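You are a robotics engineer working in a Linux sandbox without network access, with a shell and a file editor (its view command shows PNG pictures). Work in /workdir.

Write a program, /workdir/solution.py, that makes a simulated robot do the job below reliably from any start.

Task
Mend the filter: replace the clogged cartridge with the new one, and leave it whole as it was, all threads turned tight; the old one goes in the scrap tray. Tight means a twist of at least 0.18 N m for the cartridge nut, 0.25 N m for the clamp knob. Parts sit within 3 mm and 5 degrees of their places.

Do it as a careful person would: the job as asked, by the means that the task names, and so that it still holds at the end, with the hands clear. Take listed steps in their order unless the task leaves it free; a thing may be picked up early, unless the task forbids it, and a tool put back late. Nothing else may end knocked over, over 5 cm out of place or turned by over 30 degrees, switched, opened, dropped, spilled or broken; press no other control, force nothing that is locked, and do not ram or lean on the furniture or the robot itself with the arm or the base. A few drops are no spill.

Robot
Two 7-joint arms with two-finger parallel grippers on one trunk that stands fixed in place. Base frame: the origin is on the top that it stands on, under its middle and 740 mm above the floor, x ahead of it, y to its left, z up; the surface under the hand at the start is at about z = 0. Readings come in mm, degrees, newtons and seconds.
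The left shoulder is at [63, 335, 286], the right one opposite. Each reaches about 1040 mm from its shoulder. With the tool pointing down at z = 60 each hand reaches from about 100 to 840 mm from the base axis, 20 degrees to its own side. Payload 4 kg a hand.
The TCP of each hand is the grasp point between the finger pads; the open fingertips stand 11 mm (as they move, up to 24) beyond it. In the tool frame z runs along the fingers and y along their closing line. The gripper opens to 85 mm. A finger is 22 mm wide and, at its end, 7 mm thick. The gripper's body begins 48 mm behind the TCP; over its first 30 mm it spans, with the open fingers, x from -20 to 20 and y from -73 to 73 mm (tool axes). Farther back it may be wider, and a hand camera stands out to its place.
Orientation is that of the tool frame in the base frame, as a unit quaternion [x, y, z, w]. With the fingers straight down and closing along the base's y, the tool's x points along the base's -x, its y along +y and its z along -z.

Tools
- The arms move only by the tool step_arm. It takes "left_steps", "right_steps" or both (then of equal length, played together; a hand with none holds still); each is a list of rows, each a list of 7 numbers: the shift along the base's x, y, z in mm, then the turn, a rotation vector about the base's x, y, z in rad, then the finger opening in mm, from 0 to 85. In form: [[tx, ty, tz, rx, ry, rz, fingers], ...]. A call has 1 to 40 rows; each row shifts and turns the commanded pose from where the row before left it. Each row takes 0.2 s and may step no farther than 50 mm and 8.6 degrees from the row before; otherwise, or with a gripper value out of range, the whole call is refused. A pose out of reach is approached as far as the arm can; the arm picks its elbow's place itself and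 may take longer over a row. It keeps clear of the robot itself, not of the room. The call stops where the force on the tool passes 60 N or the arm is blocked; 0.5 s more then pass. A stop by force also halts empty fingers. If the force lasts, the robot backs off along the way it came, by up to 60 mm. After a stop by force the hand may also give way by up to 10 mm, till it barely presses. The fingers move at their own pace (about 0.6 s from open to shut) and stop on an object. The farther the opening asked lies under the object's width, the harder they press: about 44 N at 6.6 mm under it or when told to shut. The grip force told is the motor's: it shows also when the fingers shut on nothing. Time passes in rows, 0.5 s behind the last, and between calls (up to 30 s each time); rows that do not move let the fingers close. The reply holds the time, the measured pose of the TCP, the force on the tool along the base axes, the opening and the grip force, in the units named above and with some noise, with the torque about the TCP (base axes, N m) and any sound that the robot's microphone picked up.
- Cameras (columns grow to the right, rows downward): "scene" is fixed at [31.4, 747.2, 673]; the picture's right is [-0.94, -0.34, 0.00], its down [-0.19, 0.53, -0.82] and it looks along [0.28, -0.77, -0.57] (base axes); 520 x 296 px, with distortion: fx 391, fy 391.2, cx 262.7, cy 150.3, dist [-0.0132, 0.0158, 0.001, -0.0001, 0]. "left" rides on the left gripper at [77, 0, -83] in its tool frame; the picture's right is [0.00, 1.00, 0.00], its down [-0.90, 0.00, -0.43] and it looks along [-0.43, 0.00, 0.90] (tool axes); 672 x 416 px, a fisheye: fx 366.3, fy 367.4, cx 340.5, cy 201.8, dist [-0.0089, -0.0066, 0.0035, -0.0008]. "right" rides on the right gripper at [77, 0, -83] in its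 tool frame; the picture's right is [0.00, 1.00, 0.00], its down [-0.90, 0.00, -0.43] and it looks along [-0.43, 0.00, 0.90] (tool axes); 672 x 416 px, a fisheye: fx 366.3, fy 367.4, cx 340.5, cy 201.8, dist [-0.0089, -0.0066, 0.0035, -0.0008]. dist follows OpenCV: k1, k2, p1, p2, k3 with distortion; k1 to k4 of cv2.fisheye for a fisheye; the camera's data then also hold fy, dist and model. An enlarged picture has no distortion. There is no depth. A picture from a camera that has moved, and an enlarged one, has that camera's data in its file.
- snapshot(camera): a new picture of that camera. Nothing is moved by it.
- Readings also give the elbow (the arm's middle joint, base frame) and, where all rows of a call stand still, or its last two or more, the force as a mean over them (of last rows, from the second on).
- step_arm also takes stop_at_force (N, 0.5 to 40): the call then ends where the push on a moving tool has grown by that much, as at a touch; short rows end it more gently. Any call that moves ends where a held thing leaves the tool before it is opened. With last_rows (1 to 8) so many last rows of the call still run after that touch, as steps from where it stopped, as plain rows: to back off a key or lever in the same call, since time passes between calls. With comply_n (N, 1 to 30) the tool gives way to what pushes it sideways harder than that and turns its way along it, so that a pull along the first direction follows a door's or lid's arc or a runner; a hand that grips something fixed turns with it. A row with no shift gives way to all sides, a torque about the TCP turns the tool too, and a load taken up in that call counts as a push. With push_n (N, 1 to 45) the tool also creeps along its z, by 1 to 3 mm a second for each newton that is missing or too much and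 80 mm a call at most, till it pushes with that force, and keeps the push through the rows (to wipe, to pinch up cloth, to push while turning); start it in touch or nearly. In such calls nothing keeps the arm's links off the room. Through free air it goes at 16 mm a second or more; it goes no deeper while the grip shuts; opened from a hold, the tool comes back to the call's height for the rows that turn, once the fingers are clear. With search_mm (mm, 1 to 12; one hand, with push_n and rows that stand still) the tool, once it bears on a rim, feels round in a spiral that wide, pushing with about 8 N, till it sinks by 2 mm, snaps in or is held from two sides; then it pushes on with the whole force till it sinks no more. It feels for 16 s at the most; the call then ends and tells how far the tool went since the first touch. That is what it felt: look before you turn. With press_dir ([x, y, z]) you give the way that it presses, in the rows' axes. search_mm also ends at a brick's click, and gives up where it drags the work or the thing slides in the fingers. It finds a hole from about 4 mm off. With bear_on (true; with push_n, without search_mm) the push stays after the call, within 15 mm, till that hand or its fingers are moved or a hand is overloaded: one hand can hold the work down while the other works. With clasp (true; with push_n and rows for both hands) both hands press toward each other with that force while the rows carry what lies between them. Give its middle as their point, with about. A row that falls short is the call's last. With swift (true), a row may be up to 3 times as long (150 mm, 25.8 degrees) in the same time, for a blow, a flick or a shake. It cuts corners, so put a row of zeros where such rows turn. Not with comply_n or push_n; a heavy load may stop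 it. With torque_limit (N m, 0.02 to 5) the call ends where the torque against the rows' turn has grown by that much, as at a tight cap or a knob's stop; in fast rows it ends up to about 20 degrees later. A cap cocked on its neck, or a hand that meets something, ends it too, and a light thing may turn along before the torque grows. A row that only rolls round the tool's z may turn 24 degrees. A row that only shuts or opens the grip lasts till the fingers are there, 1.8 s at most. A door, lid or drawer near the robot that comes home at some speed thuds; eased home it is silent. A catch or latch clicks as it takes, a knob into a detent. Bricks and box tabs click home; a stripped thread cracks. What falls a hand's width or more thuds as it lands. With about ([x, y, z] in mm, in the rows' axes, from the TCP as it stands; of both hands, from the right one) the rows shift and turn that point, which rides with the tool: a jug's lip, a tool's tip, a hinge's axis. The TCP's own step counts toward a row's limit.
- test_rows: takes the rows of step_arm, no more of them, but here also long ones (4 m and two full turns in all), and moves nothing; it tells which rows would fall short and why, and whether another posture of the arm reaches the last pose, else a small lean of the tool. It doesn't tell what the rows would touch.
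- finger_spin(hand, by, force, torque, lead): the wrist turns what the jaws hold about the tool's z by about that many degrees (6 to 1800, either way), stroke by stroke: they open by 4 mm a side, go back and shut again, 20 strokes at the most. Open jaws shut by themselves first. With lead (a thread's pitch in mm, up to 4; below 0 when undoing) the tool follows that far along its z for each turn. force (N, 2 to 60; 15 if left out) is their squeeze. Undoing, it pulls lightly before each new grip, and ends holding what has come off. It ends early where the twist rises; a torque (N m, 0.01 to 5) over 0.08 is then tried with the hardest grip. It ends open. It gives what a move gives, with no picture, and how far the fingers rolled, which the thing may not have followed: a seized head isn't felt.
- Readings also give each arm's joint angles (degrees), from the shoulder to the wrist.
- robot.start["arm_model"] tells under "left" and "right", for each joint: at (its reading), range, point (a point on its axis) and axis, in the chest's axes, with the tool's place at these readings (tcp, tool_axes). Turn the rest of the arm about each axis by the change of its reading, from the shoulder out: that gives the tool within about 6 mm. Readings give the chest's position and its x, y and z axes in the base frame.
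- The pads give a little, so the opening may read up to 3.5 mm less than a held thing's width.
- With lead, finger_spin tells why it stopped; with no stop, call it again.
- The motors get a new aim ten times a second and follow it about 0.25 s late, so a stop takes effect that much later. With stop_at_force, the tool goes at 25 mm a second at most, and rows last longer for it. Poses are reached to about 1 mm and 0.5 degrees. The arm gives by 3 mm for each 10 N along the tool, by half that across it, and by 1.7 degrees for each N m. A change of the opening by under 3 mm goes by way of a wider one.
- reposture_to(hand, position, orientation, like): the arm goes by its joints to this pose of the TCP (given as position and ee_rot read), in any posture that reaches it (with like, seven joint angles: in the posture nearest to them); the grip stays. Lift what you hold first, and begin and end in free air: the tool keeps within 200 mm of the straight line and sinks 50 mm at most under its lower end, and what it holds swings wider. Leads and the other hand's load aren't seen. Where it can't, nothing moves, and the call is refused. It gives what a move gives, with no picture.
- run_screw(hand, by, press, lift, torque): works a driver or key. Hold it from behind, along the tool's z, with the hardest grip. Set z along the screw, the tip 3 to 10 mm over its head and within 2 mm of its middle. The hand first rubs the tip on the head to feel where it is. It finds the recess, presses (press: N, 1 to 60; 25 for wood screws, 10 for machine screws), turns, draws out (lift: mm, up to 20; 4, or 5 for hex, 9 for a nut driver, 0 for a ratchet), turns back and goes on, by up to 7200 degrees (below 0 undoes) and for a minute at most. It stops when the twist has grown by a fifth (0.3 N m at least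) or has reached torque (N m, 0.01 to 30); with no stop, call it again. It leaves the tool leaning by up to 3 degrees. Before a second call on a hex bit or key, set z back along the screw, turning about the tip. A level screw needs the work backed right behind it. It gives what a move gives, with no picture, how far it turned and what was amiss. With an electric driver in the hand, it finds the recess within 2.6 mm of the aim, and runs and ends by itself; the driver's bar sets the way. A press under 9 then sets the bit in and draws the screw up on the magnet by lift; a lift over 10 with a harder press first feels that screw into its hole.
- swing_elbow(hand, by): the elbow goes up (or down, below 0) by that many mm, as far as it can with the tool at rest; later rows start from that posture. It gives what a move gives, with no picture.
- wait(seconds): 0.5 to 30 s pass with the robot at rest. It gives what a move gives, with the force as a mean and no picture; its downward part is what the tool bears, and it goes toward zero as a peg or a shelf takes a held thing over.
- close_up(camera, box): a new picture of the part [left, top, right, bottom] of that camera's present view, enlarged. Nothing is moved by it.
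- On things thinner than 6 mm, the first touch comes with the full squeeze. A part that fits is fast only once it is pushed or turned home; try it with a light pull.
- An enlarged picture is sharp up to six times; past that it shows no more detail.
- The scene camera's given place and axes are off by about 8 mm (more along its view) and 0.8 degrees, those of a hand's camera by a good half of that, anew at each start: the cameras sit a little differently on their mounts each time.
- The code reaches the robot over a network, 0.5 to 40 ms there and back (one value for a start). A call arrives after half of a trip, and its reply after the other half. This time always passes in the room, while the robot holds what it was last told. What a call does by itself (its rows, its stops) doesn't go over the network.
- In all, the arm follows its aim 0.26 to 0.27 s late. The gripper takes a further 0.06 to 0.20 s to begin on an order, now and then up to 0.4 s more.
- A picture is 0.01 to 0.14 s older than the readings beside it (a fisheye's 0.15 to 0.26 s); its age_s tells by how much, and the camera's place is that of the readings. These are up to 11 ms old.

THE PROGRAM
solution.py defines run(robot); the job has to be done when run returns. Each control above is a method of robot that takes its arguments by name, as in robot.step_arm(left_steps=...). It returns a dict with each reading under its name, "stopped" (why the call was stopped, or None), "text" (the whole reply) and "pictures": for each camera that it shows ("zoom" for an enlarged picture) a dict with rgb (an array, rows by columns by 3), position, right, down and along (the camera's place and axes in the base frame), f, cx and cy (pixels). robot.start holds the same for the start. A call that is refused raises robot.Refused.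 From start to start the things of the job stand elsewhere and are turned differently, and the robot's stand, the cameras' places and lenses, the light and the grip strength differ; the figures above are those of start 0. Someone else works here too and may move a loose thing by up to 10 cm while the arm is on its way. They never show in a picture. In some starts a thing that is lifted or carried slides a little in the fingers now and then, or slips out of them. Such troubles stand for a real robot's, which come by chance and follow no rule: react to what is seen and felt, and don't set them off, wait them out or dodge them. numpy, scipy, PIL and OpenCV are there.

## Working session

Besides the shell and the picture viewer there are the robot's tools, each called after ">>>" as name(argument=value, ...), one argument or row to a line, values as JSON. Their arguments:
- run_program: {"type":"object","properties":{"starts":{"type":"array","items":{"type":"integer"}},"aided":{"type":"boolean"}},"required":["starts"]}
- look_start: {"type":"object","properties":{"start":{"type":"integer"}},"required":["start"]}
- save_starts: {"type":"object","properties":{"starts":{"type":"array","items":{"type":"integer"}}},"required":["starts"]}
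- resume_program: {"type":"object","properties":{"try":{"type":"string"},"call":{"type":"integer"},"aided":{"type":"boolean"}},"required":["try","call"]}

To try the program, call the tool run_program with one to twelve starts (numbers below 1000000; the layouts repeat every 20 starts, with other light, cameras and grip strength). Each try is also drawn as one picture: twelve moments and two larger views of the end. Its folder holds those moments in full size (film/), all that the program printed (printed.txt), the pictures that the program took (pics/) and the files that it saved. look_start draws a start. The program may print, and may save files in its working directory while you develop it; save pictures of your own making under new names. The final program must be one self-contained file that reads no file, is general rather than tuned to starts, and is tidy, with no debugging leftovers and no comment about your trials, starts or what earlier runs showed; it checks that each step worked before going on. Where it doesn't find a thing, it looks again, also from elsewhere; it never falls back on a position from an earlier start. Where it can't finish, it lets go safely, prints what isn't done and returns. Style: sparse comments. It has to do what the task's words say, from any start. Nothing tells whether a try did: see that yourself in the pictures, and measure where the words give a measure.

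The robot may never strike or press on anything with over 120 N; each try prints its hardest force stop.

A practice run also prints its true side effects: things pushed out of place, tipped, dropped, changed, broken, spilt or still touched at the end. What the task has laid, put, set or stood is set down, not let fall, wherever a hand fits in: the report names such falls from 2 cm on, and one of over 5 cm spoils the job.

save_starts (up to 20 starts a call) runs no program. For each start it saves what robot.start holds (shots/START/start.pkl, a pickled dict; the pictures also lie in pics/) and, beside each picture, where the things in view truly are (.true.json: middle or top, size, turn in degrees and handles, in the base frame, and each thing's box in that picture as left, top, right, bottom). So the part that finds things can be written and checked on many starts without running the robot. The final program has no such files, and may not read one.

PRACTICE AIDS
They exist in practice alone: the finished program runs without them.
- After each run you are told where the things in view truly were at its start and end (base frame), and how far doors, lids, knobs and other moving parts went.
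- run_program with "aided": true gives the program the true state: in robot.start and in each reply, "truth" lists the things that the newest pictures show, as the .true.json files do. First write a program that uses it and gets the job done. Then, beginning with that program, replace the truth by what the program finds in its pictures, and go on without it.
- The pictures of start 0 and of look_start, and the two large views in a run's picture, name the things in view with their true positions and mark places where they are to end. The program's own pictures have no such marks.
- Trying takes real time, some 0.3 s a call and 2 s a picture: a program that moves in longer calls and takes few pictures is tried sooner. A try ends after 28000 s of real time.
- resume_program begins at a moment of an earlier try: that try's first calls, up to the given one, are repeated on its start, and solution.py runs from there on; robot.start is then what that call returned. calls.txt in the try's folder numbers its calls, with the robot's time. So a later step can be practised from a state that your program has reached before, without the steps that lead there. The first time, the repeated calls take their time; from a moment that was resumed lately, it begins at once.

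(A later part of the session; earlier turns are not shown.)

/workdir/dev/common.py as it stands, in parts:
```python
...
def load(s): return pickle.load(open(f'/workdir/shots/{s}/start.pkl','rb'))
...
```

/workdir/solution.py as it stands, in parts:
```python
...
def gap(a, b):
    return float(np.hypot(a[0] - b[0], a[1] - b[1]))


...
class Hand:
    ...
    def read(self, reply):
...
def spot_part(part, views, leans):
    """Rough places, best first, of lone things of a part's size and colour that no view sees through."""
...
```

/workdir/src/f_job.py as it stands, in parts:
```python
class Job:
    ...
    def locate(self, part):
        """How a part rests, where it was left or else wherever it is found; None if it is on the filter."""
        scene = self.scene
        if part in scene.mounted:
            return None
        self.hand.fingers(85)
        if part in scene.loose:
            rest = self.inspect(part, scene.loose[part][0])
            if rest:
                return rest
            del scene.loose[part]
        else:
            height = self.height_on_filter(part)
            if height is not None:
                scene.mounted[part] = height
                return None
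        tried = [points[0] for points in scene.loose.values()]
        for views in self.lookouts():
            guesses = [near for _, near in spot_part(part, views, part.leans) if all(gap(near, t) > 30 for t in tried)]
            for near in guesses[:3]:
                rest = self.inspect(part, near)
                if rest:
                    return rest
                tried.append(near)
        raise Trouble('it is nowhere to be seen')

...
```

View /workdir/view/a.png

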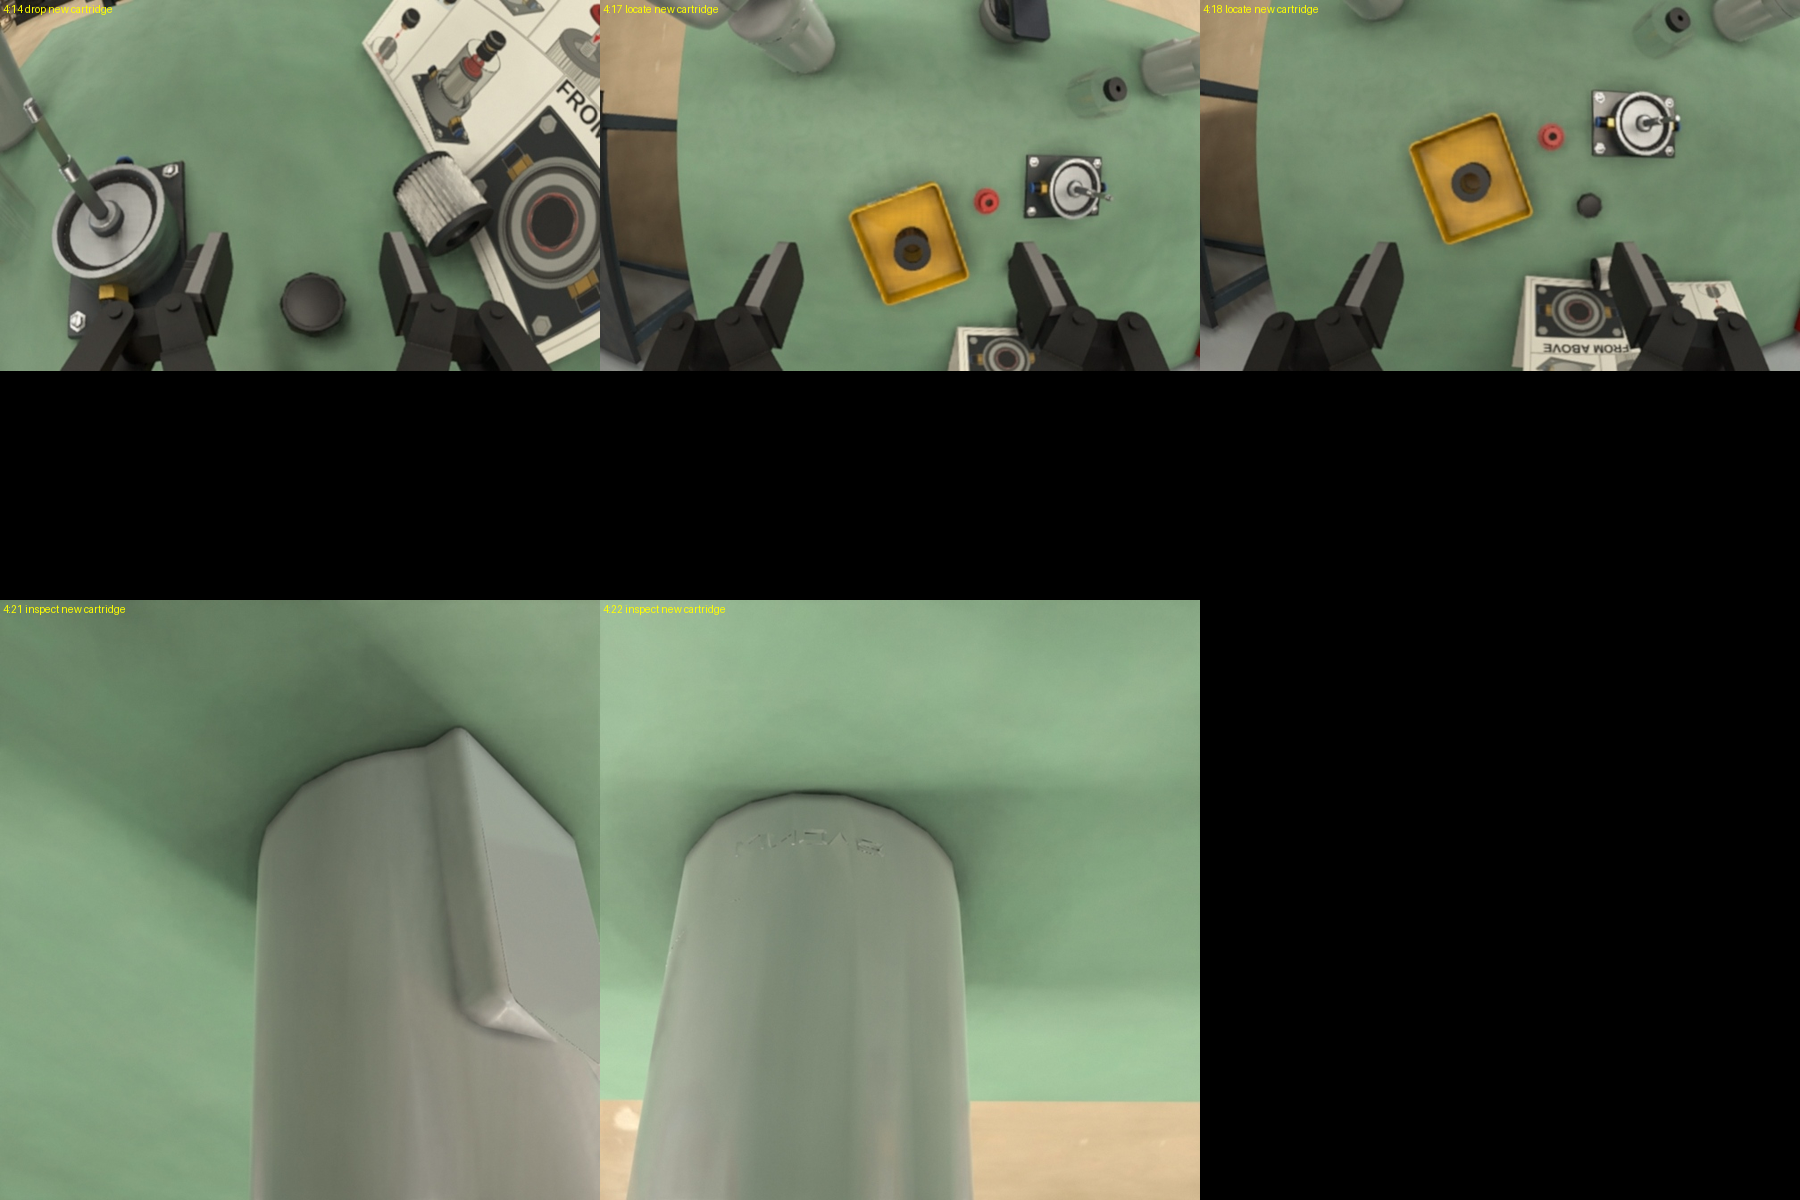

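```bash
cd /workdir && for f in runs/01[0-46]_*/ runs/023_*/; do n=$(basename $f); s=$(grep -c -i 'slipped' $f/printed.txt); r=$(grep -cE '> (stand_anew|right|stand_up|upend)' $f/log.txt); t=$(grep -oE '\], [0-9]+\)' $f/log.txt | grep -vE ' [0-9]\)' | sort -u | tr -d '\n'); [ "$s" != 0 -o -n "$t" ] && echo $n slips $s righting $r tilts $t $(grep -i slipped $f/printed.txt | cut -d: -f1 | tr '\n' ','); done; ls -d runs/01[0-46]_*/ runs/023_*/ | wc -l
```

```text
013_start5 slips 1 righting 0 tilts ], 14) FAILED 668.1 Slipped('a part slipped out of the fingers'),
014_start5 slips 1 righting 0 tilts ], 90) cover,
016_start15 slips 1 righting 0 tilts cover,
016_start5 slips 1 righting 0 tilts cover,
023_start3 slips 3 righting 0 tilts cover,clogged cartridge,new cartridge,
44grep: runs/010_start1//log.txt: No such file or directory
grep: runs/010_start1//log.txt: No such file or directory
grep: runs/010_start11//log.txt: No such file or directory
grep: runs/010_start11//log.txt: No such file or directory
grep: runs/010_start12//log.txt: No such file or directory
grep: runs/010_start12//log.txt: No such file or directory
grep: runs/010_start16//log.txt: No such file or directory
grep: runs/010_start16//log.txt: No such file or directory
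grep: runs/010_start17//log.txt: No such file or directory
grep: runs/010_start17//log.txt: No such file or directory
grep: runs/010_start19//log.txt: No such file or directory
grep: runs/010_start19//log.txt: No such file or directory
grep: runs/010_start2//log.txt: No such file or directory
grep: runs/010_start2//log.txt: No such file or directory
grep: runs/010_start3//log.txt: No such file or directory
grep: runs/010_start3//log.txt: No such file or directory
grep: runs/010_start5//log.txt: No such file or directory
grep: runs/010_start5//log.txt: No such file or directory
grep: runs/010_start7//log.txt: No such file or directory
grep: runs/010_start7//log.txt: No such file or directory
grep: runs/010_start8//log.txt: No such file or directory
grep: runs/010_start8//log.txt: No such file or directory
grep: runs/010_start9//log.txt: No such file or directory
grep: runs/010_start9//log.txt: No such file or directory
```

```bash
cd /workdir && python - <<'EOF'
def sub(p,*pairs):
    s=open(p).read()
    for a,b in pairs:
        assert s.count(a)==1,(p,a,s.count(a))
        s=s.replace(a,b)
    open(p,'w').write(s)
sub('src/f_job.py',
("""            guesses = [near for _, near in spot_part(part, views, part.leans) if all(gap(near, t) > 30 for t in tried)]
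""","""            guesses = [near for _, near in spot_part(part, views, part.leans)
                       if all(gap(near, t) > 30 for t in tried) and all(gap(near, t) > 20 for t in scene.trunk)]
"""))
EOF
cat src/[a-f]_*.py > solution.py && python -c "import solution" && wc -l solution.py && awk 'length>120' solution.py; grep -nE '#|truth|open\(|pickle|print' solution.py; cp solution.py dev/final_v1.py
```

```text
1310 solution.py
29:# Kinds of edge: the channel that shows one, and its sign inside.
32:# The closed filter: its opaque cylinders, and its sharp circles as radius, height and kind of edge.
45:    solids: tuple                 # opaque cylinders (radius, from height, to height); the fingers hold the last
46:    leans: tuple                  # angles from upright at which it can rest
47:    width: float                  # between the fingers
48:    grip: float                   # height of the TCP when they hold it
49:    seat: float                   # height of its foot on the filter
50:    mouth: float                  # how far over the seat it first has to fit
52:    twist: float = 0              # N m from which it counts as tight
55:    edges: tuple = (DARKER,)      # how the outline of each solid shows
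56:    flank: tuple = ()             # how its sides show, if otherwise
673:        self.mounted = dict.fromkeys((KNOB, COVER, NUT, OLD), 0.0)   # height over the seat
674:        self.loose = {}                                              # points, the core first
799:        self.failed = []   # poses that were of no use
943:    # Looking
1067:    # Taking and leaving
1191:    # Fitting
1232:                # Well over the mark, or steadily over it where the fingers slip.
1240:    # The steps; each can start afresh from wherever a mishap has left its part
1286:                print(f'{part.name}: {trouble}')
1307:        print('The filter is mended.')
1309:        print(f'Stopped: {trouble}. Not done:', ', '.join(f'{step.__name__} the {part.name}' for step, part in steps))
```

>>> run_program(
  starts=[120,221,322,423,524,625,726,827,928,1029],
)

```text
start 120: the program ran to its end; ended at 851 s after 603 calls; force stops 0; side effects: none; picture: runs/026_start120/film.png
truly, at the start (base frame, mm): new cartridge middle [217.0, 23.0, 28.0], turned 171.0 degrees; filter cover middle [285.0, 200.0, 85.0], turned -90.0 degrees; cartridge nut middle [285.0, 200.0, 98.0], turned -90.0 degrees; clamp knob middle [285.0, 200.0, 147.0], turned -90.0 degrees; clogged cartridge middle [285.0, 200.0, 62.0], turned -90.0 degrees; scrap top [328.0, -177.0, 4.0], turned -64.0 degrees; scrap tray middle [328.0, -177.0, 20.0], turned -64.0 degrees; leaflet middle [583.0, 206.0, 133.0], turned -83.0 degrees
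truly, at the end (base frame, mm): new cartridge middle [285.0, 201.0, 62.0], turned 171.0 degrees; filter cover middle [285.0, 200.0, 85.0], turned -90.0 degrees; cartridge nut middle [285.0, 200.0, 98.0], turned 48.0 degrees; clamp knob middle [285.0, 200.0, 147.0], turned 2.0 degrees; clogged cartridge middle [323.0, -179.0, 32.0], turned -105.0 degrees; scrap top [328.0, -177.0, 4.0], turned -64.0 degrees; scrap tray middle [328.0, -177.0, 20.0], turned -64.0 degrees
The filter is mended.

start 221: the program ran to its end; ended at 879 s after 601 calls; force stops 0; side effects: none; picture: runs/026_start221/film.png
truly, at the start (base frame, mm): new cartridge middle [334.0, 97.0, 28.0], turned 59.0 degrees; filter cover middle [285.0, 200.0, 85.0], turned -90.0 degrees; cartridge nut middle [285.0, 200.0, 98.0], turned -90.0 degrees; clamp knob middle [285.0, 200.0, 147.0], turned -90.0 degrees; clogged cartridge middle [285.0, 200.0, 62.0], turned -90.0 degrees; scrap top [228.0, -160.0, 4.0], turned -66.0 degrees; leaflet middle [633.0, 74.0, 133.0], turned -82.0 degrees; scrap tray middle [228.0, -160.0, 20.0], turned -66.0 degrees
truly, at the end (base frame, mm): new cartridge middle [285.0, 200.0, 62.0], turned 59.0 degrees; filter cover middle [284.0, 201.0, 85.0], turned -91.0 degrees; cartridge nut middle [285.0, 200.0, 98.0], turned 149.0 degrees; clamp knob middle [285.0, 200.0, 147.0], turned -17.0 degrees; clogged cartridge middle [245.0, -154.0, 32.0], turned -105.0 degrees; scrap top [228.0, -160.0, 4.0], turned -66.0 degrees; scrap tray middle [228.0, -160.0, 20.0], turned -66.0 degrees
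The filter is mended.

start 322: the program ran to its end; ended at 913 s after 645 calls; force stops 0; side effects: none; picture: runs/026_start322/film.png
truly, at the start (base frame, mm): new cartridge middle [30.0, 162.0, 28.0], turned 155.0 degrees; filter cover middle [235.0, 150.0, 85.0], turned -90.0 degrees; cartridge nut middle [235.0, 150.0, 98.0], turned -90.0 degrees; clamp knob middle [235.0, 150.0, 147.0], turned -90.0 degrees; clogged cartridge middle [235.0, 150.0, 62.0], turned -90.0 degrees; scrap top [361.0, -148.0, 4.0], turned -95.0 degrees; leaflet middle [503.0, 176.0, 133.0], turned -100.0 degrees; scrap tray middle [361.0, -148.0, 20.0], turned -95.0 degrees
truly, at the end (base frame, mm): new cartridge middle [234.0, 151.0, 62.0], turned 155.0 degrees; filter cover middle [236.0, 150.0, 85.0], turned -105.0 degrees; cartridge nut middle [235.0, 150.0, 98.0], turned -90.0 degrees; clamp knob middle [235.0, 150.0, 147.0], turned -74.0 degrees; clogged cartridge middle [357.0, -152.0, 32.0], turned -90.0 degrees; scrap top [361.0, -148.0, 4.0], turned -95.0 degrees; scrap tray middle [361.0, -148.0, 20.0], turned -95.0 degrees
cartridge nut: it is no longer where it was
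The filter is mended.

start 423: the program ran to its end; ended at 861 s after 604 calls; force stops 0; side effects: none; picture: runs/026_start423/film.png
truly, at the start (base frame, mm): new cartridge middle [320.0, 45.0, 28.0], turned -79.0 degrees; filter cover middle [285.0, 200.0, 85.0], turned -90.0 degrees; cartridge nut middle [285.0, 200.0, 98.0], turned -90.0 degrees; clamp knob middle [285.0, 200.0, 147.0], turned -90.0 degrees; clogged cartridge middle [285.0, 200.0, 62.0], turned -90.0 degrees; scrap top [277.0, -139.0, 4.0], turned -88.0 degrees; leaflet middle [548.0, 60.0, 133.0], turned -81.0 degrees; scrap tray middle [277.0, -139.0, 20.0], turned -88.0 degrees
truly, at the end (base frame, mm): new cartridge middle [286.0, 201.0, 62.0], turned -78.0 degrees; filter cover middle [286.0, 200.0, 85.0], turned -90.0 degrees; cartridge nut middle [285.0, 200.0, 98.0], turned 6.0 degrees; clamp knob middle [285.0, 200.0, 147.0], turned 110.0 degrees; clogged cartridge middle [278.0, -138.0, 32.0], turned -125.0 degrees; scrap top [277.0, -139.0, 4.0], turned -88.0 degrees; scrap tray middle [277.0, -139.0, 20.0], turned -88.0 degrees; leaflet middle [548.0, 60.0, 133.0], turned -81.0 degrees
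The filter is mended.

start 524: the program ran to its end; ended at 853 s after 604 calls; force stops 0; side effects: none; picture: runs/026_start524/film.png
truly, at the start (base frame, mm): new cartridge middle [176.0, 29.0, 28.0], turned 160.0 degrees; filter cover middle [285.0, 100.0, 85.0], turned -90.0 degrees; cartridge nut middle [285.0, 100.0, 98.0], turned -90.0 degrees; clamp knob middle [285.0, 100.0, 147.0], turned -90.0 degrees; clogged cartridge middle [285.0, 100.0, 62.0], turned -90.0 degrees; scrap top [373.0, -162.0, 4.0], turned -70.0 degrees; leaflet middle [650.0, 122.0, 133.0], turned -96.0 degrees; scrap tray middle [373.0, -162.0, 20.0], turned -70.0 degrees
truly, at the end (base frame, mm): new cartridge middle [285.0, 101.0, 62.0], turned 160.0 degrees; filter cover middle [285.0, 100.0, 85.0], turned -90.0 degrees; cartridge nut middle [285.0, 100.0, 98.0], turned 150.0 degrees; clamp knob middle [285.0, 100.0, 147.0], turned -5.0 degrees; clogged cartridge middle [372.0, -162.0, 32.0], turned -90.0 degrees; scrap top [373.0, -162.0, 4.0], turned -70.0 degrees; scrap tray middle [373.0, -162.0, 20.0], turned -70.0 degrees
The filter is mended.

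start 625: the program ran to its end; ended at 1034 s after 803 calls; force stops 0; side effects: none; picture: runs/026_start625/film.png
truly, at the start (base frame, mm): new cartridge middle [226.0, 83.0, 28.0], turned -81.0 degrees; filter cover middle [135.0, 200.0, 85.0], turned -90.0 degrees; cartridge nut middle [135.0, 200.0, 98.0], turned -90.0 degrees; clamp knob middle [135.0, 200.0, 147.0], turned -90.0 degrees; clogged cartridge middle [135.0, 200.0, 62.0], turned -90.0 degrees; scrap top [104.0, -152.0, 4.0], turned -105.0 degrees; leaflet middle [462.0, 90.0, 133.0], turned -97.0 degrees
truly, at the end (base frame, mm): new cartridge middle [136.0, 200.0, 62.0], turned -81.0 degrees; filter cover middle [136.0, 200.0, 85.0], turned -90.0 degrees; cartridge nut middle [135.0, 200.0, 98.0], turned 117.0 degrees; clamp knob middle [135.0, 200.0, 147.0], turned -24.0 degrees; clogged cartridge middle [104.0, -136.0, 32.0], turned -61.0 degrees; scrap top [104.0, -152.0, 4.0], turned -105.0 degrees; leaflet middle [462.0, 90.0, 133.0], turned -97.0 degrees; scrap tray middle [104.0, -152.0, 20.0], turned -105.0 degrees
The filter is mended.

start 726: the program ran to its end; ended at 860 s after 599 calls; force stops 0; side effects: none; picture: runs/026_start726/film.png
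truly, at the start (base frame, mm): new cartridge middle [357.0, 65.0, 28.0], turned 178.0 degrees; filter cover middle [285.0, 200.0, 85.0], turned -90.0 degrees; cartridge nut middle [285.0, 200.0, 98.0], turned -90.0 degrees; clamp knob middle [285.0, 200.0, 147.0], turned -90.0 degrees; clogged cartridge middle [285.0, 200.0, 62.0], turned -90.0 degrees; scrap top [178.0, -110.0, 4.0], turned -107.0 degrees; leaflet middle [563.0, 243.0, 133.0], turned -100.0 degrees
truly, at the end (base frame, mm): new cartridge middle [285.0, 199.0, 62.0], turned 178.0 degrees; filter cover middle [286.0, 200.0, 85.0], turned -105.0 degrees; cartridge nut middle [285.0, 200.0, 98.0], turned -148.0 degrees; clamp knob middle [285.0, 200.0, 147.0], turned 15.0 degrees; clogged cartridge middle [179.0, -107.0, 32.0], turned -75.0 degrees; scrap top [178.0, -110.0, 4.0], turned -107.0 degrees; scrap tray middle [178.0, -110.0, 20.0], turned -107.0 degrees
The filter is mended.

start 827: the program ran to its end; ended at 887 s after 611 calls; force stops 0; side effects: none; picture: runs/026_start827/film.png
truly, at the start (base frame, mm): new cartridge middle [280.0, 67.0, 28.0], turned 162.0 degrees; filter cover middle [285.0, 250.0, 85.0], turned -90.0 degrees; cartridge nut middle [285.0, 250.0, 98.0], turned -90.0 degrees; clamp knob middle [285.0, 250.0, 147.0], turned -90.0 degrees; clogged cartridge middle [285.0, 250.0, 62.0], turned -90.0 degrees; scrap top [363.0, -80.0, 4.0], turned -64.0 degrees; scrap tray middle [363.0, -80.0, 20.0], turned -64.0 degrees; leaflet middle [594.0, 339.0, 133.0], turned -104.0 degrees
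truly, at the end (base frame, mm): new cartridge middle [285.0, 251.0, 62.0], turned 162.0 degrees; filter cover middle [286.0, 250.0, 85.0], turned -105.0 degrees; cartridge nut middle [285.0, 250.0, 98.0], turned 132.0 degrees; clamp knob middle [285.0, 250.0, 147.0], turned 28.0 degrees; clogged cartridge middle [364.0, -80.0, 32.0], turned -135.0 degrees; scrap top [363.0, -80.0, 4.0], turned -64.0 degrees; scrap tray middle [363.0, -80.0, 20.0], turned -64.0 degrees
The filter is mended.

start 928: the program ran to its end; ended at 943 s after 697 calls; force stops 0; side effects: none; picture: runs/026_start928/film.png
truly, at the start (base frame, mm): new cartridge middle [111.0, 44.0, 28.0], turned -10.0 degrees; filter cover middle [235.0, 150.0, 85.0], turned -90.0 degrees; cartridge nut middle [235.0, 150.0, 98.0], turned -90.0 degrees; clamp knob middle [235.0, 150.0, 147.0], turned -90.0 degrees; clogged cartridge middle [235.0, 150.0, 62.0], turned -90.0 degrees; scrap top [172.0, -142.0, 4.0], turned 168.0 degrees; leaflet middle [478.0, 171.0, 133.0], turned -72.0 degrees
truly, at the end (base frame, mm): new cartridge middle [235.0, 150.0, 62.0], turned -10.0 degrees; filter cover middle [235.0, 150.0, 85.0], turned -90.0 degrees; cartridge nut middle [235.0, 150.0, 98.0], turned 48.0 degrees; clamp knob middle [235.0, 150.0, 147.0], turned -137.0 degrees; clogged cartridge middle [177.0, -124.0, 32.0], turned -90.0 degrees; scrap top [172.0, -142.0, 4.0], turned 168.0 degrees; scrap tray middle [172.0, -142.0, 20.0], turned 168.0 degrees; leaflet middle [478.0, 171.0, 133.0], turned -72.0 degrees
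cartridge nut: it is no longer where it was
The filter is mended.

start 1029: the program ran to its end; ended at 1049 s after 798 calls; force stops 0; side effects: none; picture: runs/026_start1029/film.png
truly, at the start (base frame, mm): new cartridge middle [231.0, 91.0, 28.0], turned 87.0 degrees; filter cover middle [185.0, 250.0, 85.0], turned -90.0 degrees; cartridge nut middle [185.0, 250.0, 98.0], turned -90.0 degrees; clamp knob middle [185.0, 250.0, 147.0], turned -90.0 degrees; clogged cartridge middle [185.0, 250.0, 62.0], turned -90.0 degrees; scrap top [153.0, -38.0, 4.0], turned -97.0 degrees; leaflet middle [463.0, 262.0, 133.0], turned -86.0 degrees
truly, at the end (base frame, mm): new cartridge middle [185.0, 251.0, 62.0], turned 88.0 degrees; filter cover middle [186.0, 249.0, 85.0], turned -90.0 degrees; cartridge nut middle [185.0, 250.0, 98.0], turned 155.0 degrees; clamp knob middle [185.0, 250.0, 147.0], turned -105.0 degrees; clogged cartridge middle [162.0, -39.0, 32.0], turned -65.0 degrees; scrap top [153.0, -38.0, 4.0], turned -97.0 degrees; scrap tray middle [153.0, -38.0, 20.0], turned -97.0 degrees
The filter is mended.
```

View /workdir/runs/026_start928/film.png

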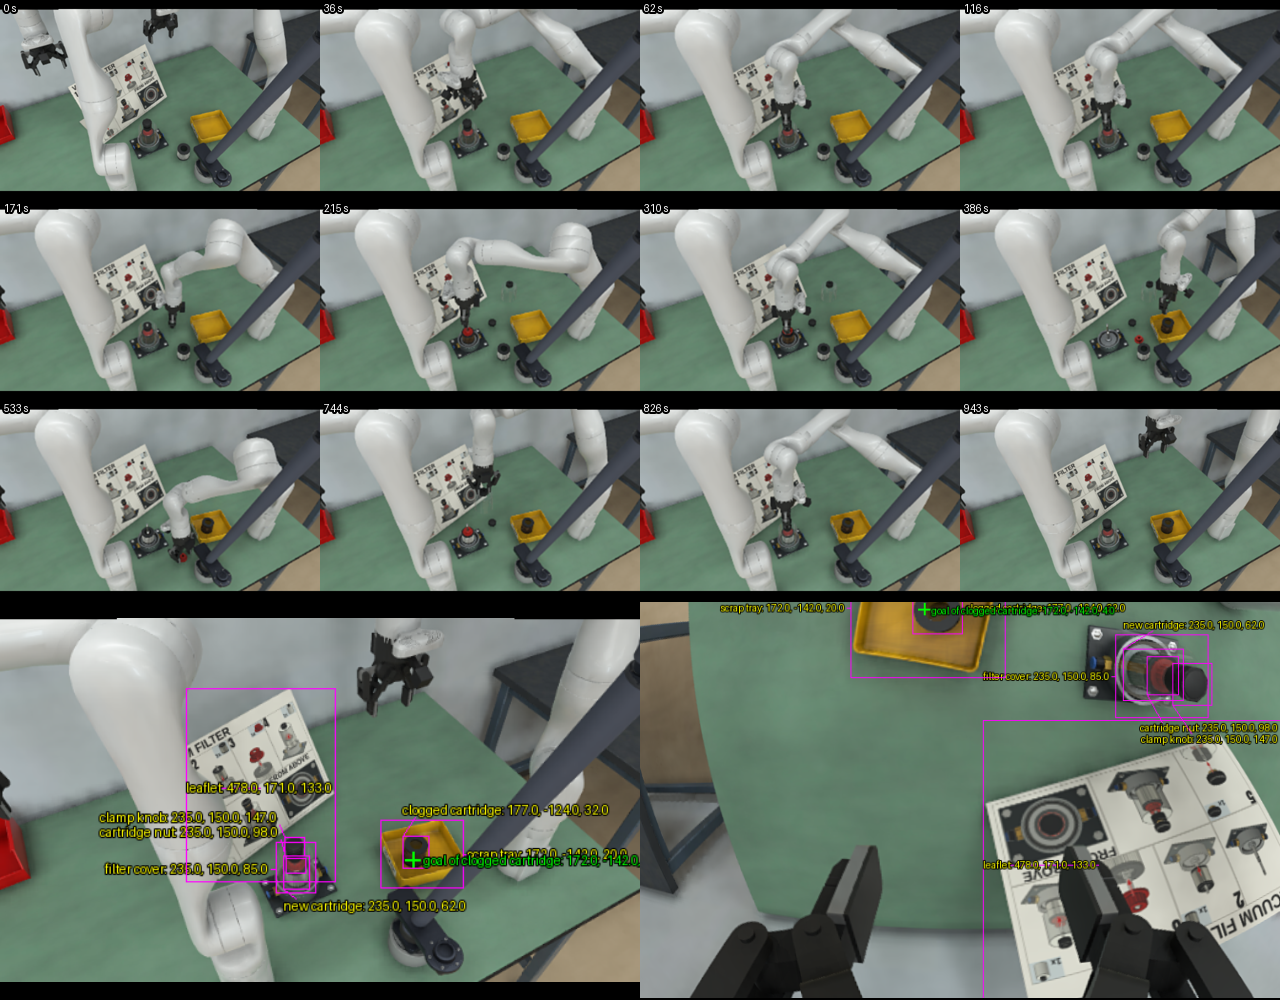

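>>> run_program(
  starts=[1130,1231,1332,1433,1534,1635,1736,1837,1938,2039],
)

```text
start 1130: the program ran to its end; ended at 938 s after 632 calls; force stops 0; side effects: none; picture: runs/027_start1130/film.png
truly, at the start (base frame, mm): new cartridge middle [144.0, 96.0, 28.0], turned 146.0 degrees; filter cover middle [285.0, 200.0, 85.0], turned -90.0 degrees; cartridge nut middle [285.0, 200.0, 98.0], turned -90.0 degrees; clamp knob middle [285.0, 200.0, 147.0], turned -90.0 degrees; clogged cartridge middle [285.0, 200.0, 62.0], turned -90.0 degrees; scrap top [205.0, -160.0, 4.0], turned -60.0 degrees; leaflet middle [537.0, 145.0, 133.0], turned -99.0 degrees; scrap tray middle [205.0, -160.0, 20.0], turned -60.0 degrees
truly, at the end (base frame, mm): new cartridge middle [285.0, 201.0, 62.0], turned 146.0 degrees; filter cover middle [284.0, 200.0, 85.0], turned -137.0 degrees; cartridge nut middle [285.0, 200.0, 98.0], turned 95.0 degrees; clamp knob middle [285.0, 200.0, 147.0], turned 52.0 degrees; clogged cartridge middle [212.0, -145.0, 32.0], turned -120.0 degrees; scrap top [205.0, -160.0, 4.0], turned -60.0 degrees; scrap tray middle [205.0, -160.0, 20.0], turned -60.0 degrees
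The filter is mended.

start 1231: the program ran to its end; ended at 892 s after 619 calls; force stops 0; side effects: none; picture: runs/027_start1231/film.png
truly, at the start (base frame, mm): new cartridge middle [69.0, 167.0, 28.0], turned 173.0 degrees; filter cover middle [285.0, 200.0, 85.0], turned -90.0 degrees; cartridge nut middle [285.0, 200.0, 98.0], turned -90.0 degrees; clamp knob middle [285.0, 200.0, 147.0], turned -90.0 degrees; clogged cartridge middle [285.0, 200.0, 62.0], turned -90.0 degrees; scrap top [279.0, -161.0, 4.0], turned -105.0 degrees; leaflet middle [633.0, 209.0, 133.0], turned -82.0 degrees; scrap tray middle [279.0, -161.0, 20.0], turned -105.0 degrees
truly, at the end (base frame, mm): new cartridge middle [285.0, 200.0, 62.0], turned 173.0 degrees; filter cover middle [286.0, 200.0, 85.0], turned -90.0 degrees; cartridge nut middle [285.0, 200.0, 98.0], turned 44.0 degrees; clamp knob middle [285.0, 200.0, 147.0], turned 11.0 degrees; clogged cartridge middle [280.0, -166.0, 32.0], turned -90.0 degrees; scrap top [279.0, -161.0, 4.0], turned -105.0 degrees; scrap tray middle [279.0, -161.0, 20.0], turned -105.0 degrees
The filter is mended.

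start 1332: the program ran to its end; ended at 4 s after 2 calls; force stops 0; side effects: none; picture: runs/027_start1332/film.png
truly, at the start (base frame, mm): new cartridge middle [352.0, -135.0, 28.0], turned 134.0 degrees; filter cover middle [285.0, 50.0, 85.0], turned -90.0 degrees; cartridge nut middle [285.0, 50.0, 98.0], turned -90.0 degrees; clamp knob middle [285.0, 50.0, 147.0], turned -90.0 degrees; clogged cartridge middle [285.0, 50.0, 62.0], turned -90.0 degrees; scrap top [345.0, -273.0, 4.0], turned -91.0 degrees; leaflet middle [576.0, 14.0, 133.0], turned -80.0 degrees; scrap tray middle [345.0, -273.0, 20.0], turned -91.0 degrees
truly, at the end (base frame, mm): new cartridge middle [352.0, -135.0, 28.0], turned 134.0 degrees; filter cover middle [285.0, 50.0, 85.0], turned -90.0 degrees; cartridge nut middle [285.0, 50.0, 98.0], turned -90.0 degrees; clamp knob middle [285.0, 50.0, 147.0], turned -90.0 degrees; clogged cartridge middle [285.0, 50.0, 62.0], turned -90.0 degrees; scrap top [345.0, -273.0, 4.0], turned -91.0 degrees; leaflet middle [576.0, 14.0, 133.0], turned -80.0 degrees; scrap tray middle [345.0, -273.0, 20.0], turned -91.0 degrees
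Stopped: row 1 steps farther than a row can; nothing moved. Not done: remove the clamp knob, remove the cover, remove the cartridge nut, scrap the clogged cartridge, fit the new cartridge, fit the cartridge nut, fit the cover, fit the clamp knob

start 1433: the program ran to its end; ended at 916 s after 636 calls; force stops 0; side effects: none; picture: runs/027_start1433/film.png
truly, at the start (base frame, mm): new cartridge middle [155.0, 120.0, 28.0], turned -174.0 degrees; filter cover middle [235.0, 250.0, 85.0], turned -90.0 degrees; cartridge nut middle [235.0, 250.0, 98.0], turned -90.0 degrees; clamp knob middle [235.0, 250.0, 147.0], turned -90.0 degrees; clogged cartridge middle [235.0, 250.0, 62.0], turned -90.0 degrees; scrap top [257.0, -122.0, 4.0], turned -55.0 degrees; scrap tray middle [257.0, -122.0, 20.0], turned -55.0 degrees; leaflet middle [598.0, 253.0, 133.0], turned -94.0 degrees
truly, at the end (base frame, mm): new cartridge middle [235.0, 251.0, 62.0], turned -175.0 degrees; filter cover middle [236.0, 250.0, 85.0], turned -105.0 degrees; cartridge nut middle [235.0, 250.0, 98.0], turned 6.0 degrees; clamp knob middle [235.0, 250.0, 147.0], turned -45.0 degrees; clogged cartridge middle [254.0, -118.0, 32.0], turned -90.0 degrees; scrap top [257.0, -122.0, 4.0], turned -55.0 degrees; scrap tray middle [257.0, -122.0, 20.0], turned -55.0 degrees
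The filter is mended.

start 1534: the program ran to its end; ended at 878 s after 615 calls; force stops 0; side effects: none; picture: runs/027_start1534/film.png
truly, at the start (base frame, mm): new cartridge middle [93.0, 152.0, 28.0], turned 104.0 degrees; filter cover middle [285.0, 200.0, 85.0], turned -90.0 degrees; cartridge nut middle [285.0, 200.0, 98.0], turned -90.0 degrees; clamp knob middle [285.0, 200.0, 147.0], turned -90.0 degrees; clogged cartridge middle [285.0, 200.0, 62.0], turned -90.0 degrees; scrap top [213.0, -146.0, 4.0], turned -126.0 degrees; leaflet middle [585.0, 293.0, 133.0], turned -101.0 degrees
truly, at the end (base frame, mm): new cartridge middle [285.0, 199.0, 62.0], turned 104.0 degrees; filter cover middle [286.0, 200.0, 85.0], turned -90.0 degrees; cartridge nut middle [285.0, 200.0, 98.0], turned -119.0 degrees; clamp knob middle [285.0, 200.0, 147.0], turned 16.0 degrees; clogged cartridge middle [219.0, -134.0, 32.0], turned -75.0 degrees; scrap top [213.0, -146.0, 4.0], turned -126.0 degrees; scrap tray middle [213.0, -146.0, 20.0], turned -126.0 degrees
The filter is mended.

start 1635: the program ran to its end; ended at 917 s after 654 calls; force stops 0; side effects: none; picture: runs/027_start1635/film.png
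truly, at the start (base frame, mm): new cartridge middle [333.0, -15.0, 28.0], turned 72.0 degrees; filter cover middle [285.0, 150.0, 85.0], turned -90.0 degrees; cartridge nut middle [285.0, 150.0, 98.0], turned -90.0 degrees; clamp knob middle [285.0, 150.0, 147.0], turned -90.0 degrees; clogged cartridge middle [285.0, 150.0, 62.0], turned -90.0 degrees; scrap top [232.0, -167.0, 4.0], turned -123.0 degrees; leaflet middle [610.0, 119.0, 133.0], turned -92.0 degrees
truly, at the end (base frame, mm): new cartridge middle [285.0, 151.0, 62.0], turned 69.0 degrees; filter cover middle [285.0, 150.0, 85.0], turned -90.0 degrees; cartridge nut middle [285.0, 150.0, 98.0], turned 135.0 degrees; clamp knob middle [285.0, 150.0, 147.0], turned 15.0 degrees; clogged cartridge middle [236.0, -156.0, 32.0], turned 135.0 degrees; scrap top [232.0, -167.0, 4.0], turned -123.0 degrees; scrap tray middle [232.0, -167.0, 20.0], turned -123.0 degrees
new cartridge: it is no longer where it was
The filter is mended.

start 1736: the program ran to its end; ended at 904 s after 632 calls; force stops 0; side effects: none; picture: runs/027_start1736/film.png
truly, at the start (base frame, mm): new cartridge middle [96.0, 60.0, 28.0], turned -16.0 degrees; filter cover middle [185.0, 200.0, 85.0], turned -90.0 degrees; cartridge nut middle [185.0, 200.0, 98.0], turned -90.0 degrees; clamp knob middle [185.0, 200.0, 147.0], turned -90.0 degrees; clogged cartridge middle [185.0, 200.0, 62.0], turned -90.0 degrees; scrap top [235.0, -167.0, 4.0], turned -87.0 degrees; leaflet middle [548.0, 123.0, 133.0], turned -85.0 degrees; scrap tray middle [235.0, -167.0, 20.0], turned -87.0 degrees
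truly, at the end (base frame, mm): new cartridge middle [185.0, 201.0, 62.0], turned -16.0 degrees; filter cover middle [186.0, 200.0, 85.0], turned -90.0 degrees; cartridge nut middle [185.0, 200.0, 98.0], turned -142.0 degrees; clamp knob middle [185.0, 200.0, 147.0], turned -27.0 degrees; clogged cartridge middle [246.0, -162.0, 32.0], turned -90.0 degrees; scrap top [235.0, -167.0, 4.0], turned -87.0 degrees; scrap tray middle [235.0, -167.0, 20.0], turned -87.0 degrees; leaflet middle [548.0, 123.0, 133.0], turned -85.0 degrees
The filter is mended.

start 1837: the program ran to its end; ended at 850 s after 593 calls; force stops 0; side effects: none; picture: runs/027_start1837/film.png
truly, at the start (base frame, mm): new cartridge middle [380.0, 36.0, 28.0], turned 79.0 degrees; filter cover middle [285.0, 200.0, 85.0], turned -90.0 degrees; cartridge nut middle [285.0, 200.0, 98.0], turned -90.0 degrees; clamp knob middle [285.0, 200.0, 147.0], turned -90.0 degrees; clogged cartridge middle [285.0, 200.0, 62.0], turned -90.0 degrees; scrap top [206.0, -146.0, 4.0], turned -103.0 degrees; leaflet middle [609.0, 208.0, 133.0], turned -91.0 degrees; scrap tray middle [206.0, -146.0, 20.0], turned -103.0 degrees
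truly, at the end (base frame, mm): new cartridge middle [286.0, 200.0, 62.0], turned 80.0 degrees; filter cover middle [286.0, 201.0, 85.0], turned -90.0 degrees; cartridge nut middle [285.0, 200.0, 98.0], turned 1.0 degrees; clamp knob middle [285.0, 200.0, 147.0], turned -12.0 degrees; clogged cartridge middle [221.0, -137.0, 32.0], turned -135.0 degrees; scrap top [206.0, -146.0, 4.0], turned -103.0 degrees; scrap tray middle [206.0, -146.0, 20.0], turned -103.0 degrees
The filter is mended.

start 1938: the program ran to its end; ended at 849 s after 590 calls; force stops 0; side effects: none; picture: runs/027_start1938/film.png
truly, at the start (base frame, mm): new cartridge middle [271.0, 35.0, 28.0], turned -57.0 degrees; filter cover middle [285.0, 200.0, 85.0], turned -90.0 degrees; cartridge nut middle [285.0, 200.0, 98.0], turned -90.0 degrees; clamp knob middle [285.0, 200.0, 147.0], turned -90.0 degrees; clogged cartridge middle [285.0, 200.0, 62.0], turned -90.0 degrees; scrap top [349.0, -158.0, 4.0], turned -93.0 degrees; scrap tray middle [349.0, -158.0, 20.0], turned -93.0 degrees; leaflet middle [587.0, 150.0, 133.0], turned -95.0 degrees
truly, at the end (base frame, mm): new cartridge middle [284.0, 200.0, 62.0], turned -58.0 degrees; filter cover middle [285.0, 201.0, 85.0], turned -90.0 degrees; cartridge nut middle [285.0, 200.0, 98.0], turned -122.0 degrees; clamp knob middle [285.0, 200.0, 147.0], turned 2.0 degrees; clogged cartridge middle [353.0, -160.0, 32.0], turned -120.0 degrees; scrap top [349.0, -158.0, 4.0], turned -93.0 degrees; scrap tray middle [349.0, -158.0, 20.0], turned -93.0 degrees
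The filter is mended.

start 2039: the program ran to its end; ended at 880 s after 620 calls; force stops 0; side effects: none; picture: runs/027_start2039/film.png
truly, at the start (base frame, mm): new cartridge middle [98.0, 67.0, 28.0], turned 24.0 degrees; filter cover middle [285.0, 200.0, 85.0], turned -90.0 degrees; cartridge nut middle [285.0, 200.0, 98.0], turned -90.0 degrees; clamp knob middle [285.0, 200.0, 147.0], turned -90.0 degrees; clogged cartridge middle [285.0, 200.0, 62.0], turned -90.0 degrees; scrap top [329.0, -58.0, 4.0], turned -61.0 degrees; leaflet middle [593.0, 256.0, 133.0], turned -80.0 degrees; scrap tray middle [329.0, -58.0, 20.0], turned -61.0 degrees
truly, at the end (base frame, mm): new cartridge middle [285.0, 200.0, 62.0], turned 25.0 degrees; filter cover middle [285.0, 200.0, 85.0], turned -90.0 degrees; cartridge nut middle [285.0, 200.0, 98.0], turned -46.0 degrees; clamp knob middle [285.0, 200.0, 147.0], turned -103.0 degrees; clogged cartridge middle [320.0, -61.0, 32.0], turned -90.0 degrees; scrap top [329.0, -58.0, 4.0], turned -61.0 degrees; scrap tray middle [329.0, -58.0, 20.0], turned -61.0 degrees
The filter is mended.
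```

```bash
cd /workdir; cat runs/027_start1332/calls.txt; ls runs/027_start1332 shots
```

```text
1 3.9 s reposture_to
runs/027_start1332:
calls.txt
film
film.png
pics
printed.txt
solution.py

shots:
0
1
10
11
12
13
14
15
16
17
18
19
2
3
4
5
6
7
8
9
```

>>> save_starts(
  starts=[1332],
)

```text
shots/1332: start.pkl, pics/000_scene.true.json, pics/000_right.true.json, pics/000_left.true.json
```

```bash
cd /workdir && python - <<'EOF'
import pickle,glob,numpy as np
for k in [1332]+list(range(20)):
    s=pickle.load(open(f'shots/{k}/start.pkl','rb'))
    print(k,s['left_position'],s['left_ee_rot'],s['right_position'],s['right_ee_rot'],s['right_joint angles'],s['chest position'])
s=pickle.load(open('shots/1332/start.pkl','rb')); print(s['text'])
EOF
cat runs/026_start120/calls.txt | head -5; head -5 runs/023_start12/log.txt | cut -c1-200
```

```text
1332 [541.3, 46.3, 337.3] [-0.001, 1.0, 0.0, 0.0] [357.7, -288.8, 366.6] [0.0, 1.0, 0.0, 0.0] [114.1, -32.9, 65.4, 98.6, 29.7, 95.6, 130.5] [-0.1, 0.1, 285.8]
0 [326.1, 187.5, 420.6] [0.0, 1.0, 0.0, 0.0] [454.4, -70.3, 373.2] [0.0, 1.0, 0.001, 0.0] [25.6, 22.7, -12.5, 66.4, 4.8, 91.4, 142.9] [-0.1, -0.1, 285.7]
1 [428.8, 422.4, 367.9] [0.0, 1.0, 0.0, 0.0] [372.9, -49.1, 413.5] [0.0, 1.0, 0.0, 0.0] [41.7, 14.8, 0.0, 69.6, 0.0, 95.5, 138.3] [-0.1, 0.1, 285.8]
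2 [453.7, 462.1, 337.4] [0.0, 1.0, 0.0, 0.0] [459.6, -8.8, 375.3] [0.0, 1.0, 0.0, 0.0] [34.9, 28.7, -7.3, 56.2, 3.5, 95.3, 139.0] [0.0, -0.1, 285.8]
3 [388.9, 245.3, 344.7] [0.0, 1.0, 0.0, 0.0] [453.3, -76.4, 376.1] [0.0, 1.0, 0.0, 0.0] [21.4, 22.6, -18.4, 66.7, 7.0, 91.7, 141.7] [-0.1, -0.1, 285.7]
4 [330.4, 179.7, 380.0] [0.0, 1.0, 0.0, 0.0] [355.1, -124.5, 368.8] [0.0, 1.0, 0.0, 0.0] [10.1, 7.9, -28.7, 87.6, 3.8, 85.4, 141.1] [0.0, 0.1, 285.9]
5 [305.6, 449.2, 438.5] [0.0, 1.0, 0.0, 0.0] [375.8, 18.1, 313.6] [0.0, 1.0, 0.0, 0.0] [47.8, 22.3, 0.3, 77.2, -0.1, 80.5, 132.5] [0.0, -0.1, 285.9]
6 [438.0, 415.5, 350.5] [0.0, 1.0, 0.0, 0.0] [374.8, -32.1, 338.4] [0.0, 1.0, 0.0, 0.0] [39.3, 17.0, -5.6, 80.5, 1.6, 82.5, 135.2] [-0.1, 0.3, 285.9]
7 [435.2, 376.8, 412.7] [0.0, 1.0, 0.0, 0.001] [456.7, -51.8, 384.9] [0.0, 1.0, 0.0, 0.0] [29.0, 24.5, -10.4, 61.3, 4.3, 94.5, 141.9] [-0.2, -0.1, 286.0]
8 [305.6, 219.2, 413.9] [0.001, 1.0, -0.001, 0.001] [367.7, -78.9, 425.9] [0.0, 1.0, 0.0, 0.0] [38.0, 11.7, -1.4, 71.4, 0.3, 96.8, 140.7] [-0.1, 0.1, 285.8]
9 [297.8, 454.6, 419.4] [0.0, 1.0, 0.0, 0.0] [375.8, 17.6, 313.5] [0.0, 1.0, 0.0, 0.0] [47.8, 22.3, 0.3, 77.3, -0.1, 80.4, 132.5] [-0.1, 0.1, 285.7]
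10 [333.4, 316.8, 389.5] [0.0, 1.0, 0.0, 0.0] [459.6, -20.5, 359.5] [0.0, 1.0, 0.001, 0.0] [29.0, 28.0, -16.1, 61.1, 7.5, 91.8, 136.9] [0.1, -0.1, 285.8]
11 [386.2, 494.0, 347.3] [0.0, 1.0, 0.0, 0.0] [459.6, -12.3, 364.8] [0.0, 1.0, 0.0, 0.0] [36.9, 27.9, -2.7, 59.1, 1.3, 93.0, 140.8] [0.0, -0.1, 285.8]
12 [454.3, 70.8, 371.6] [0.0, 1.0, 0.0, 0.0] [350.5, -297.7, 409.8] [0.0, 1.0, 0.0, 0.0] [108.9, -29.2, 62.8, 92.0, 26.2, 101.0, 135.9] [-0.0, -0.1, 285.7]
13 [379.6, 527.6, 392.9] [0.0, 1.0, 0.0, 0.0] [372.5, 54.6, 313.7] [0.0, 1.0, 0.0, 0.0] [51.7, 25.8, 1.6, 71.7, -0.7, 82.4, 129.8] [-0.1, 0.1, 285.9]
14 [398.1, 428.3, 359.9] [0.0, 1.0, 0.0, 0.0] [375.8, 15.3, 313.4] [0.0, 1.0, 0.0, 0.0] [47.2, 22.1, -0.3, 77.6, 0.1, 80.3, 132.5] [0.0, -0.1, 285.7]
15 [455.8, 295.7, 370.5] [0.0, 1.0, 0.0, 0.0] [358.6, -113.3, 385.1] [0.0, 1.0, 0.0, 0.001] [15.6, 8.8, -24.3, 83.4, 3.7, 88.6, 140.3] [-0.2, -0.2, 285.8]
16 [406.1, 477.5, 380.9] [0.0, 1.0, 0.0, 0.0] [459.3, -18.6, 373.7] [0.0, 1.0, 0.0, 0.0] [35.6, 27.5, -4.3, 58.3, 2.0, 94.3, 140.8] [0.0, 0.1, 286.1]
17 [369.5, 274.1, 388.3] [0.0, 1.0, 0.0, 0.0] [364.4, -93.1, 356.0] [0.0, 1.0, 0.0, 0.0] [22.8, 11.0, -18.6, 85.7, 3.5, 83.8, 138.6] [0.0, -0.0, 285.9]
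18 [358.6, 288.3, 348.2] [-0.001, 1.0, 0.0, 0.0] [374.4, -35.5, 313.5] [0.0, 1.0, 0.0, 0.0] [38.1, 17.3, -6.6, 84.7, 2.0, 78.1, 135.2] [0.2, -0.0, 286.0]
19 [291.0, 356.0, 438.6] [0.0, 1.0, 0.0, 0.0] [458.6, -34.1, 360.7] [0.0, 1.0, 0.0, 0.0] [25.1, 27.1, -20.6, 63.0, 9.2, 91.4, 136.7] [-0.0, -0.0, 285.9]
clock: 0.0
left_position: [541.3, 46.3, 337.3]
left_ee_rot: [-0.001, 1.0, 0.0, 0.0]
left_contact_force: [0.0, -0.2, 0.2]
left_torque: [-0.01, 0.0, 0.04]
left_gripper_width: 85.3
left_grip_force: 0.0
left_joint angles: [22.4, 37.0, -18.9, 50.4, 11.2, 94.0, 143.1]
left_elbow: [291.7, 238.3, 623.5]
right_position: [357.7, -288.8, 366.6]
right_ee_rot: [0.0, 1.0, 0.0, 0.0]
right_contact_force: [0.5, -0.5, 0.3]
right_torque: [0.06, -0.02, 0.02]
right_gripper_width: 85.3
right_grip_force: 0.1
right_joint angles: [114.1, -32.9, 65.4, 98.6, 29.7, 95.6, 130.5]
right_elbow: [160.5, -529.5, 642.1]
chest position: [-0.1, 0.1, 285.8]
chest axes: [[1.0, 0.0004, 0.0], [-0.0004, 1.0, 0.0], [0.0, 0.0, 1.0]]
1 3.8 s step_arm
2 4.5 s step_arm
3 5.2 s step_arm
4 7.1 s reposture_to
5 7.8 s step_arm
1 step_a 0 4.6 p [350.5, -297.8, 409.8] yaw -0.0 F [0.0, 0.0, 1.1] T 0.01 w 85.4 gf 0.1
  > survey 
2 step_a 1 5.3 p [349.8, -297.9, 390.1] yaw -0.0 F [0.3, 0.1, -0.7] T 0.02 w 85.4 gf 0.0
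3 step_a 1 6.0 p [349.8, -298.0, 390.0] yaw -0.0 F [-0.03, -0.11, -0.15] T 0.0 w 85.4 gf 0.1
4 repost 0 9.6 p [290.0, -89.6, 389.5] yaw -0.1 F [0.0, -0.1, -0.1] T 0.0 w 85.4 gf 0.1
```

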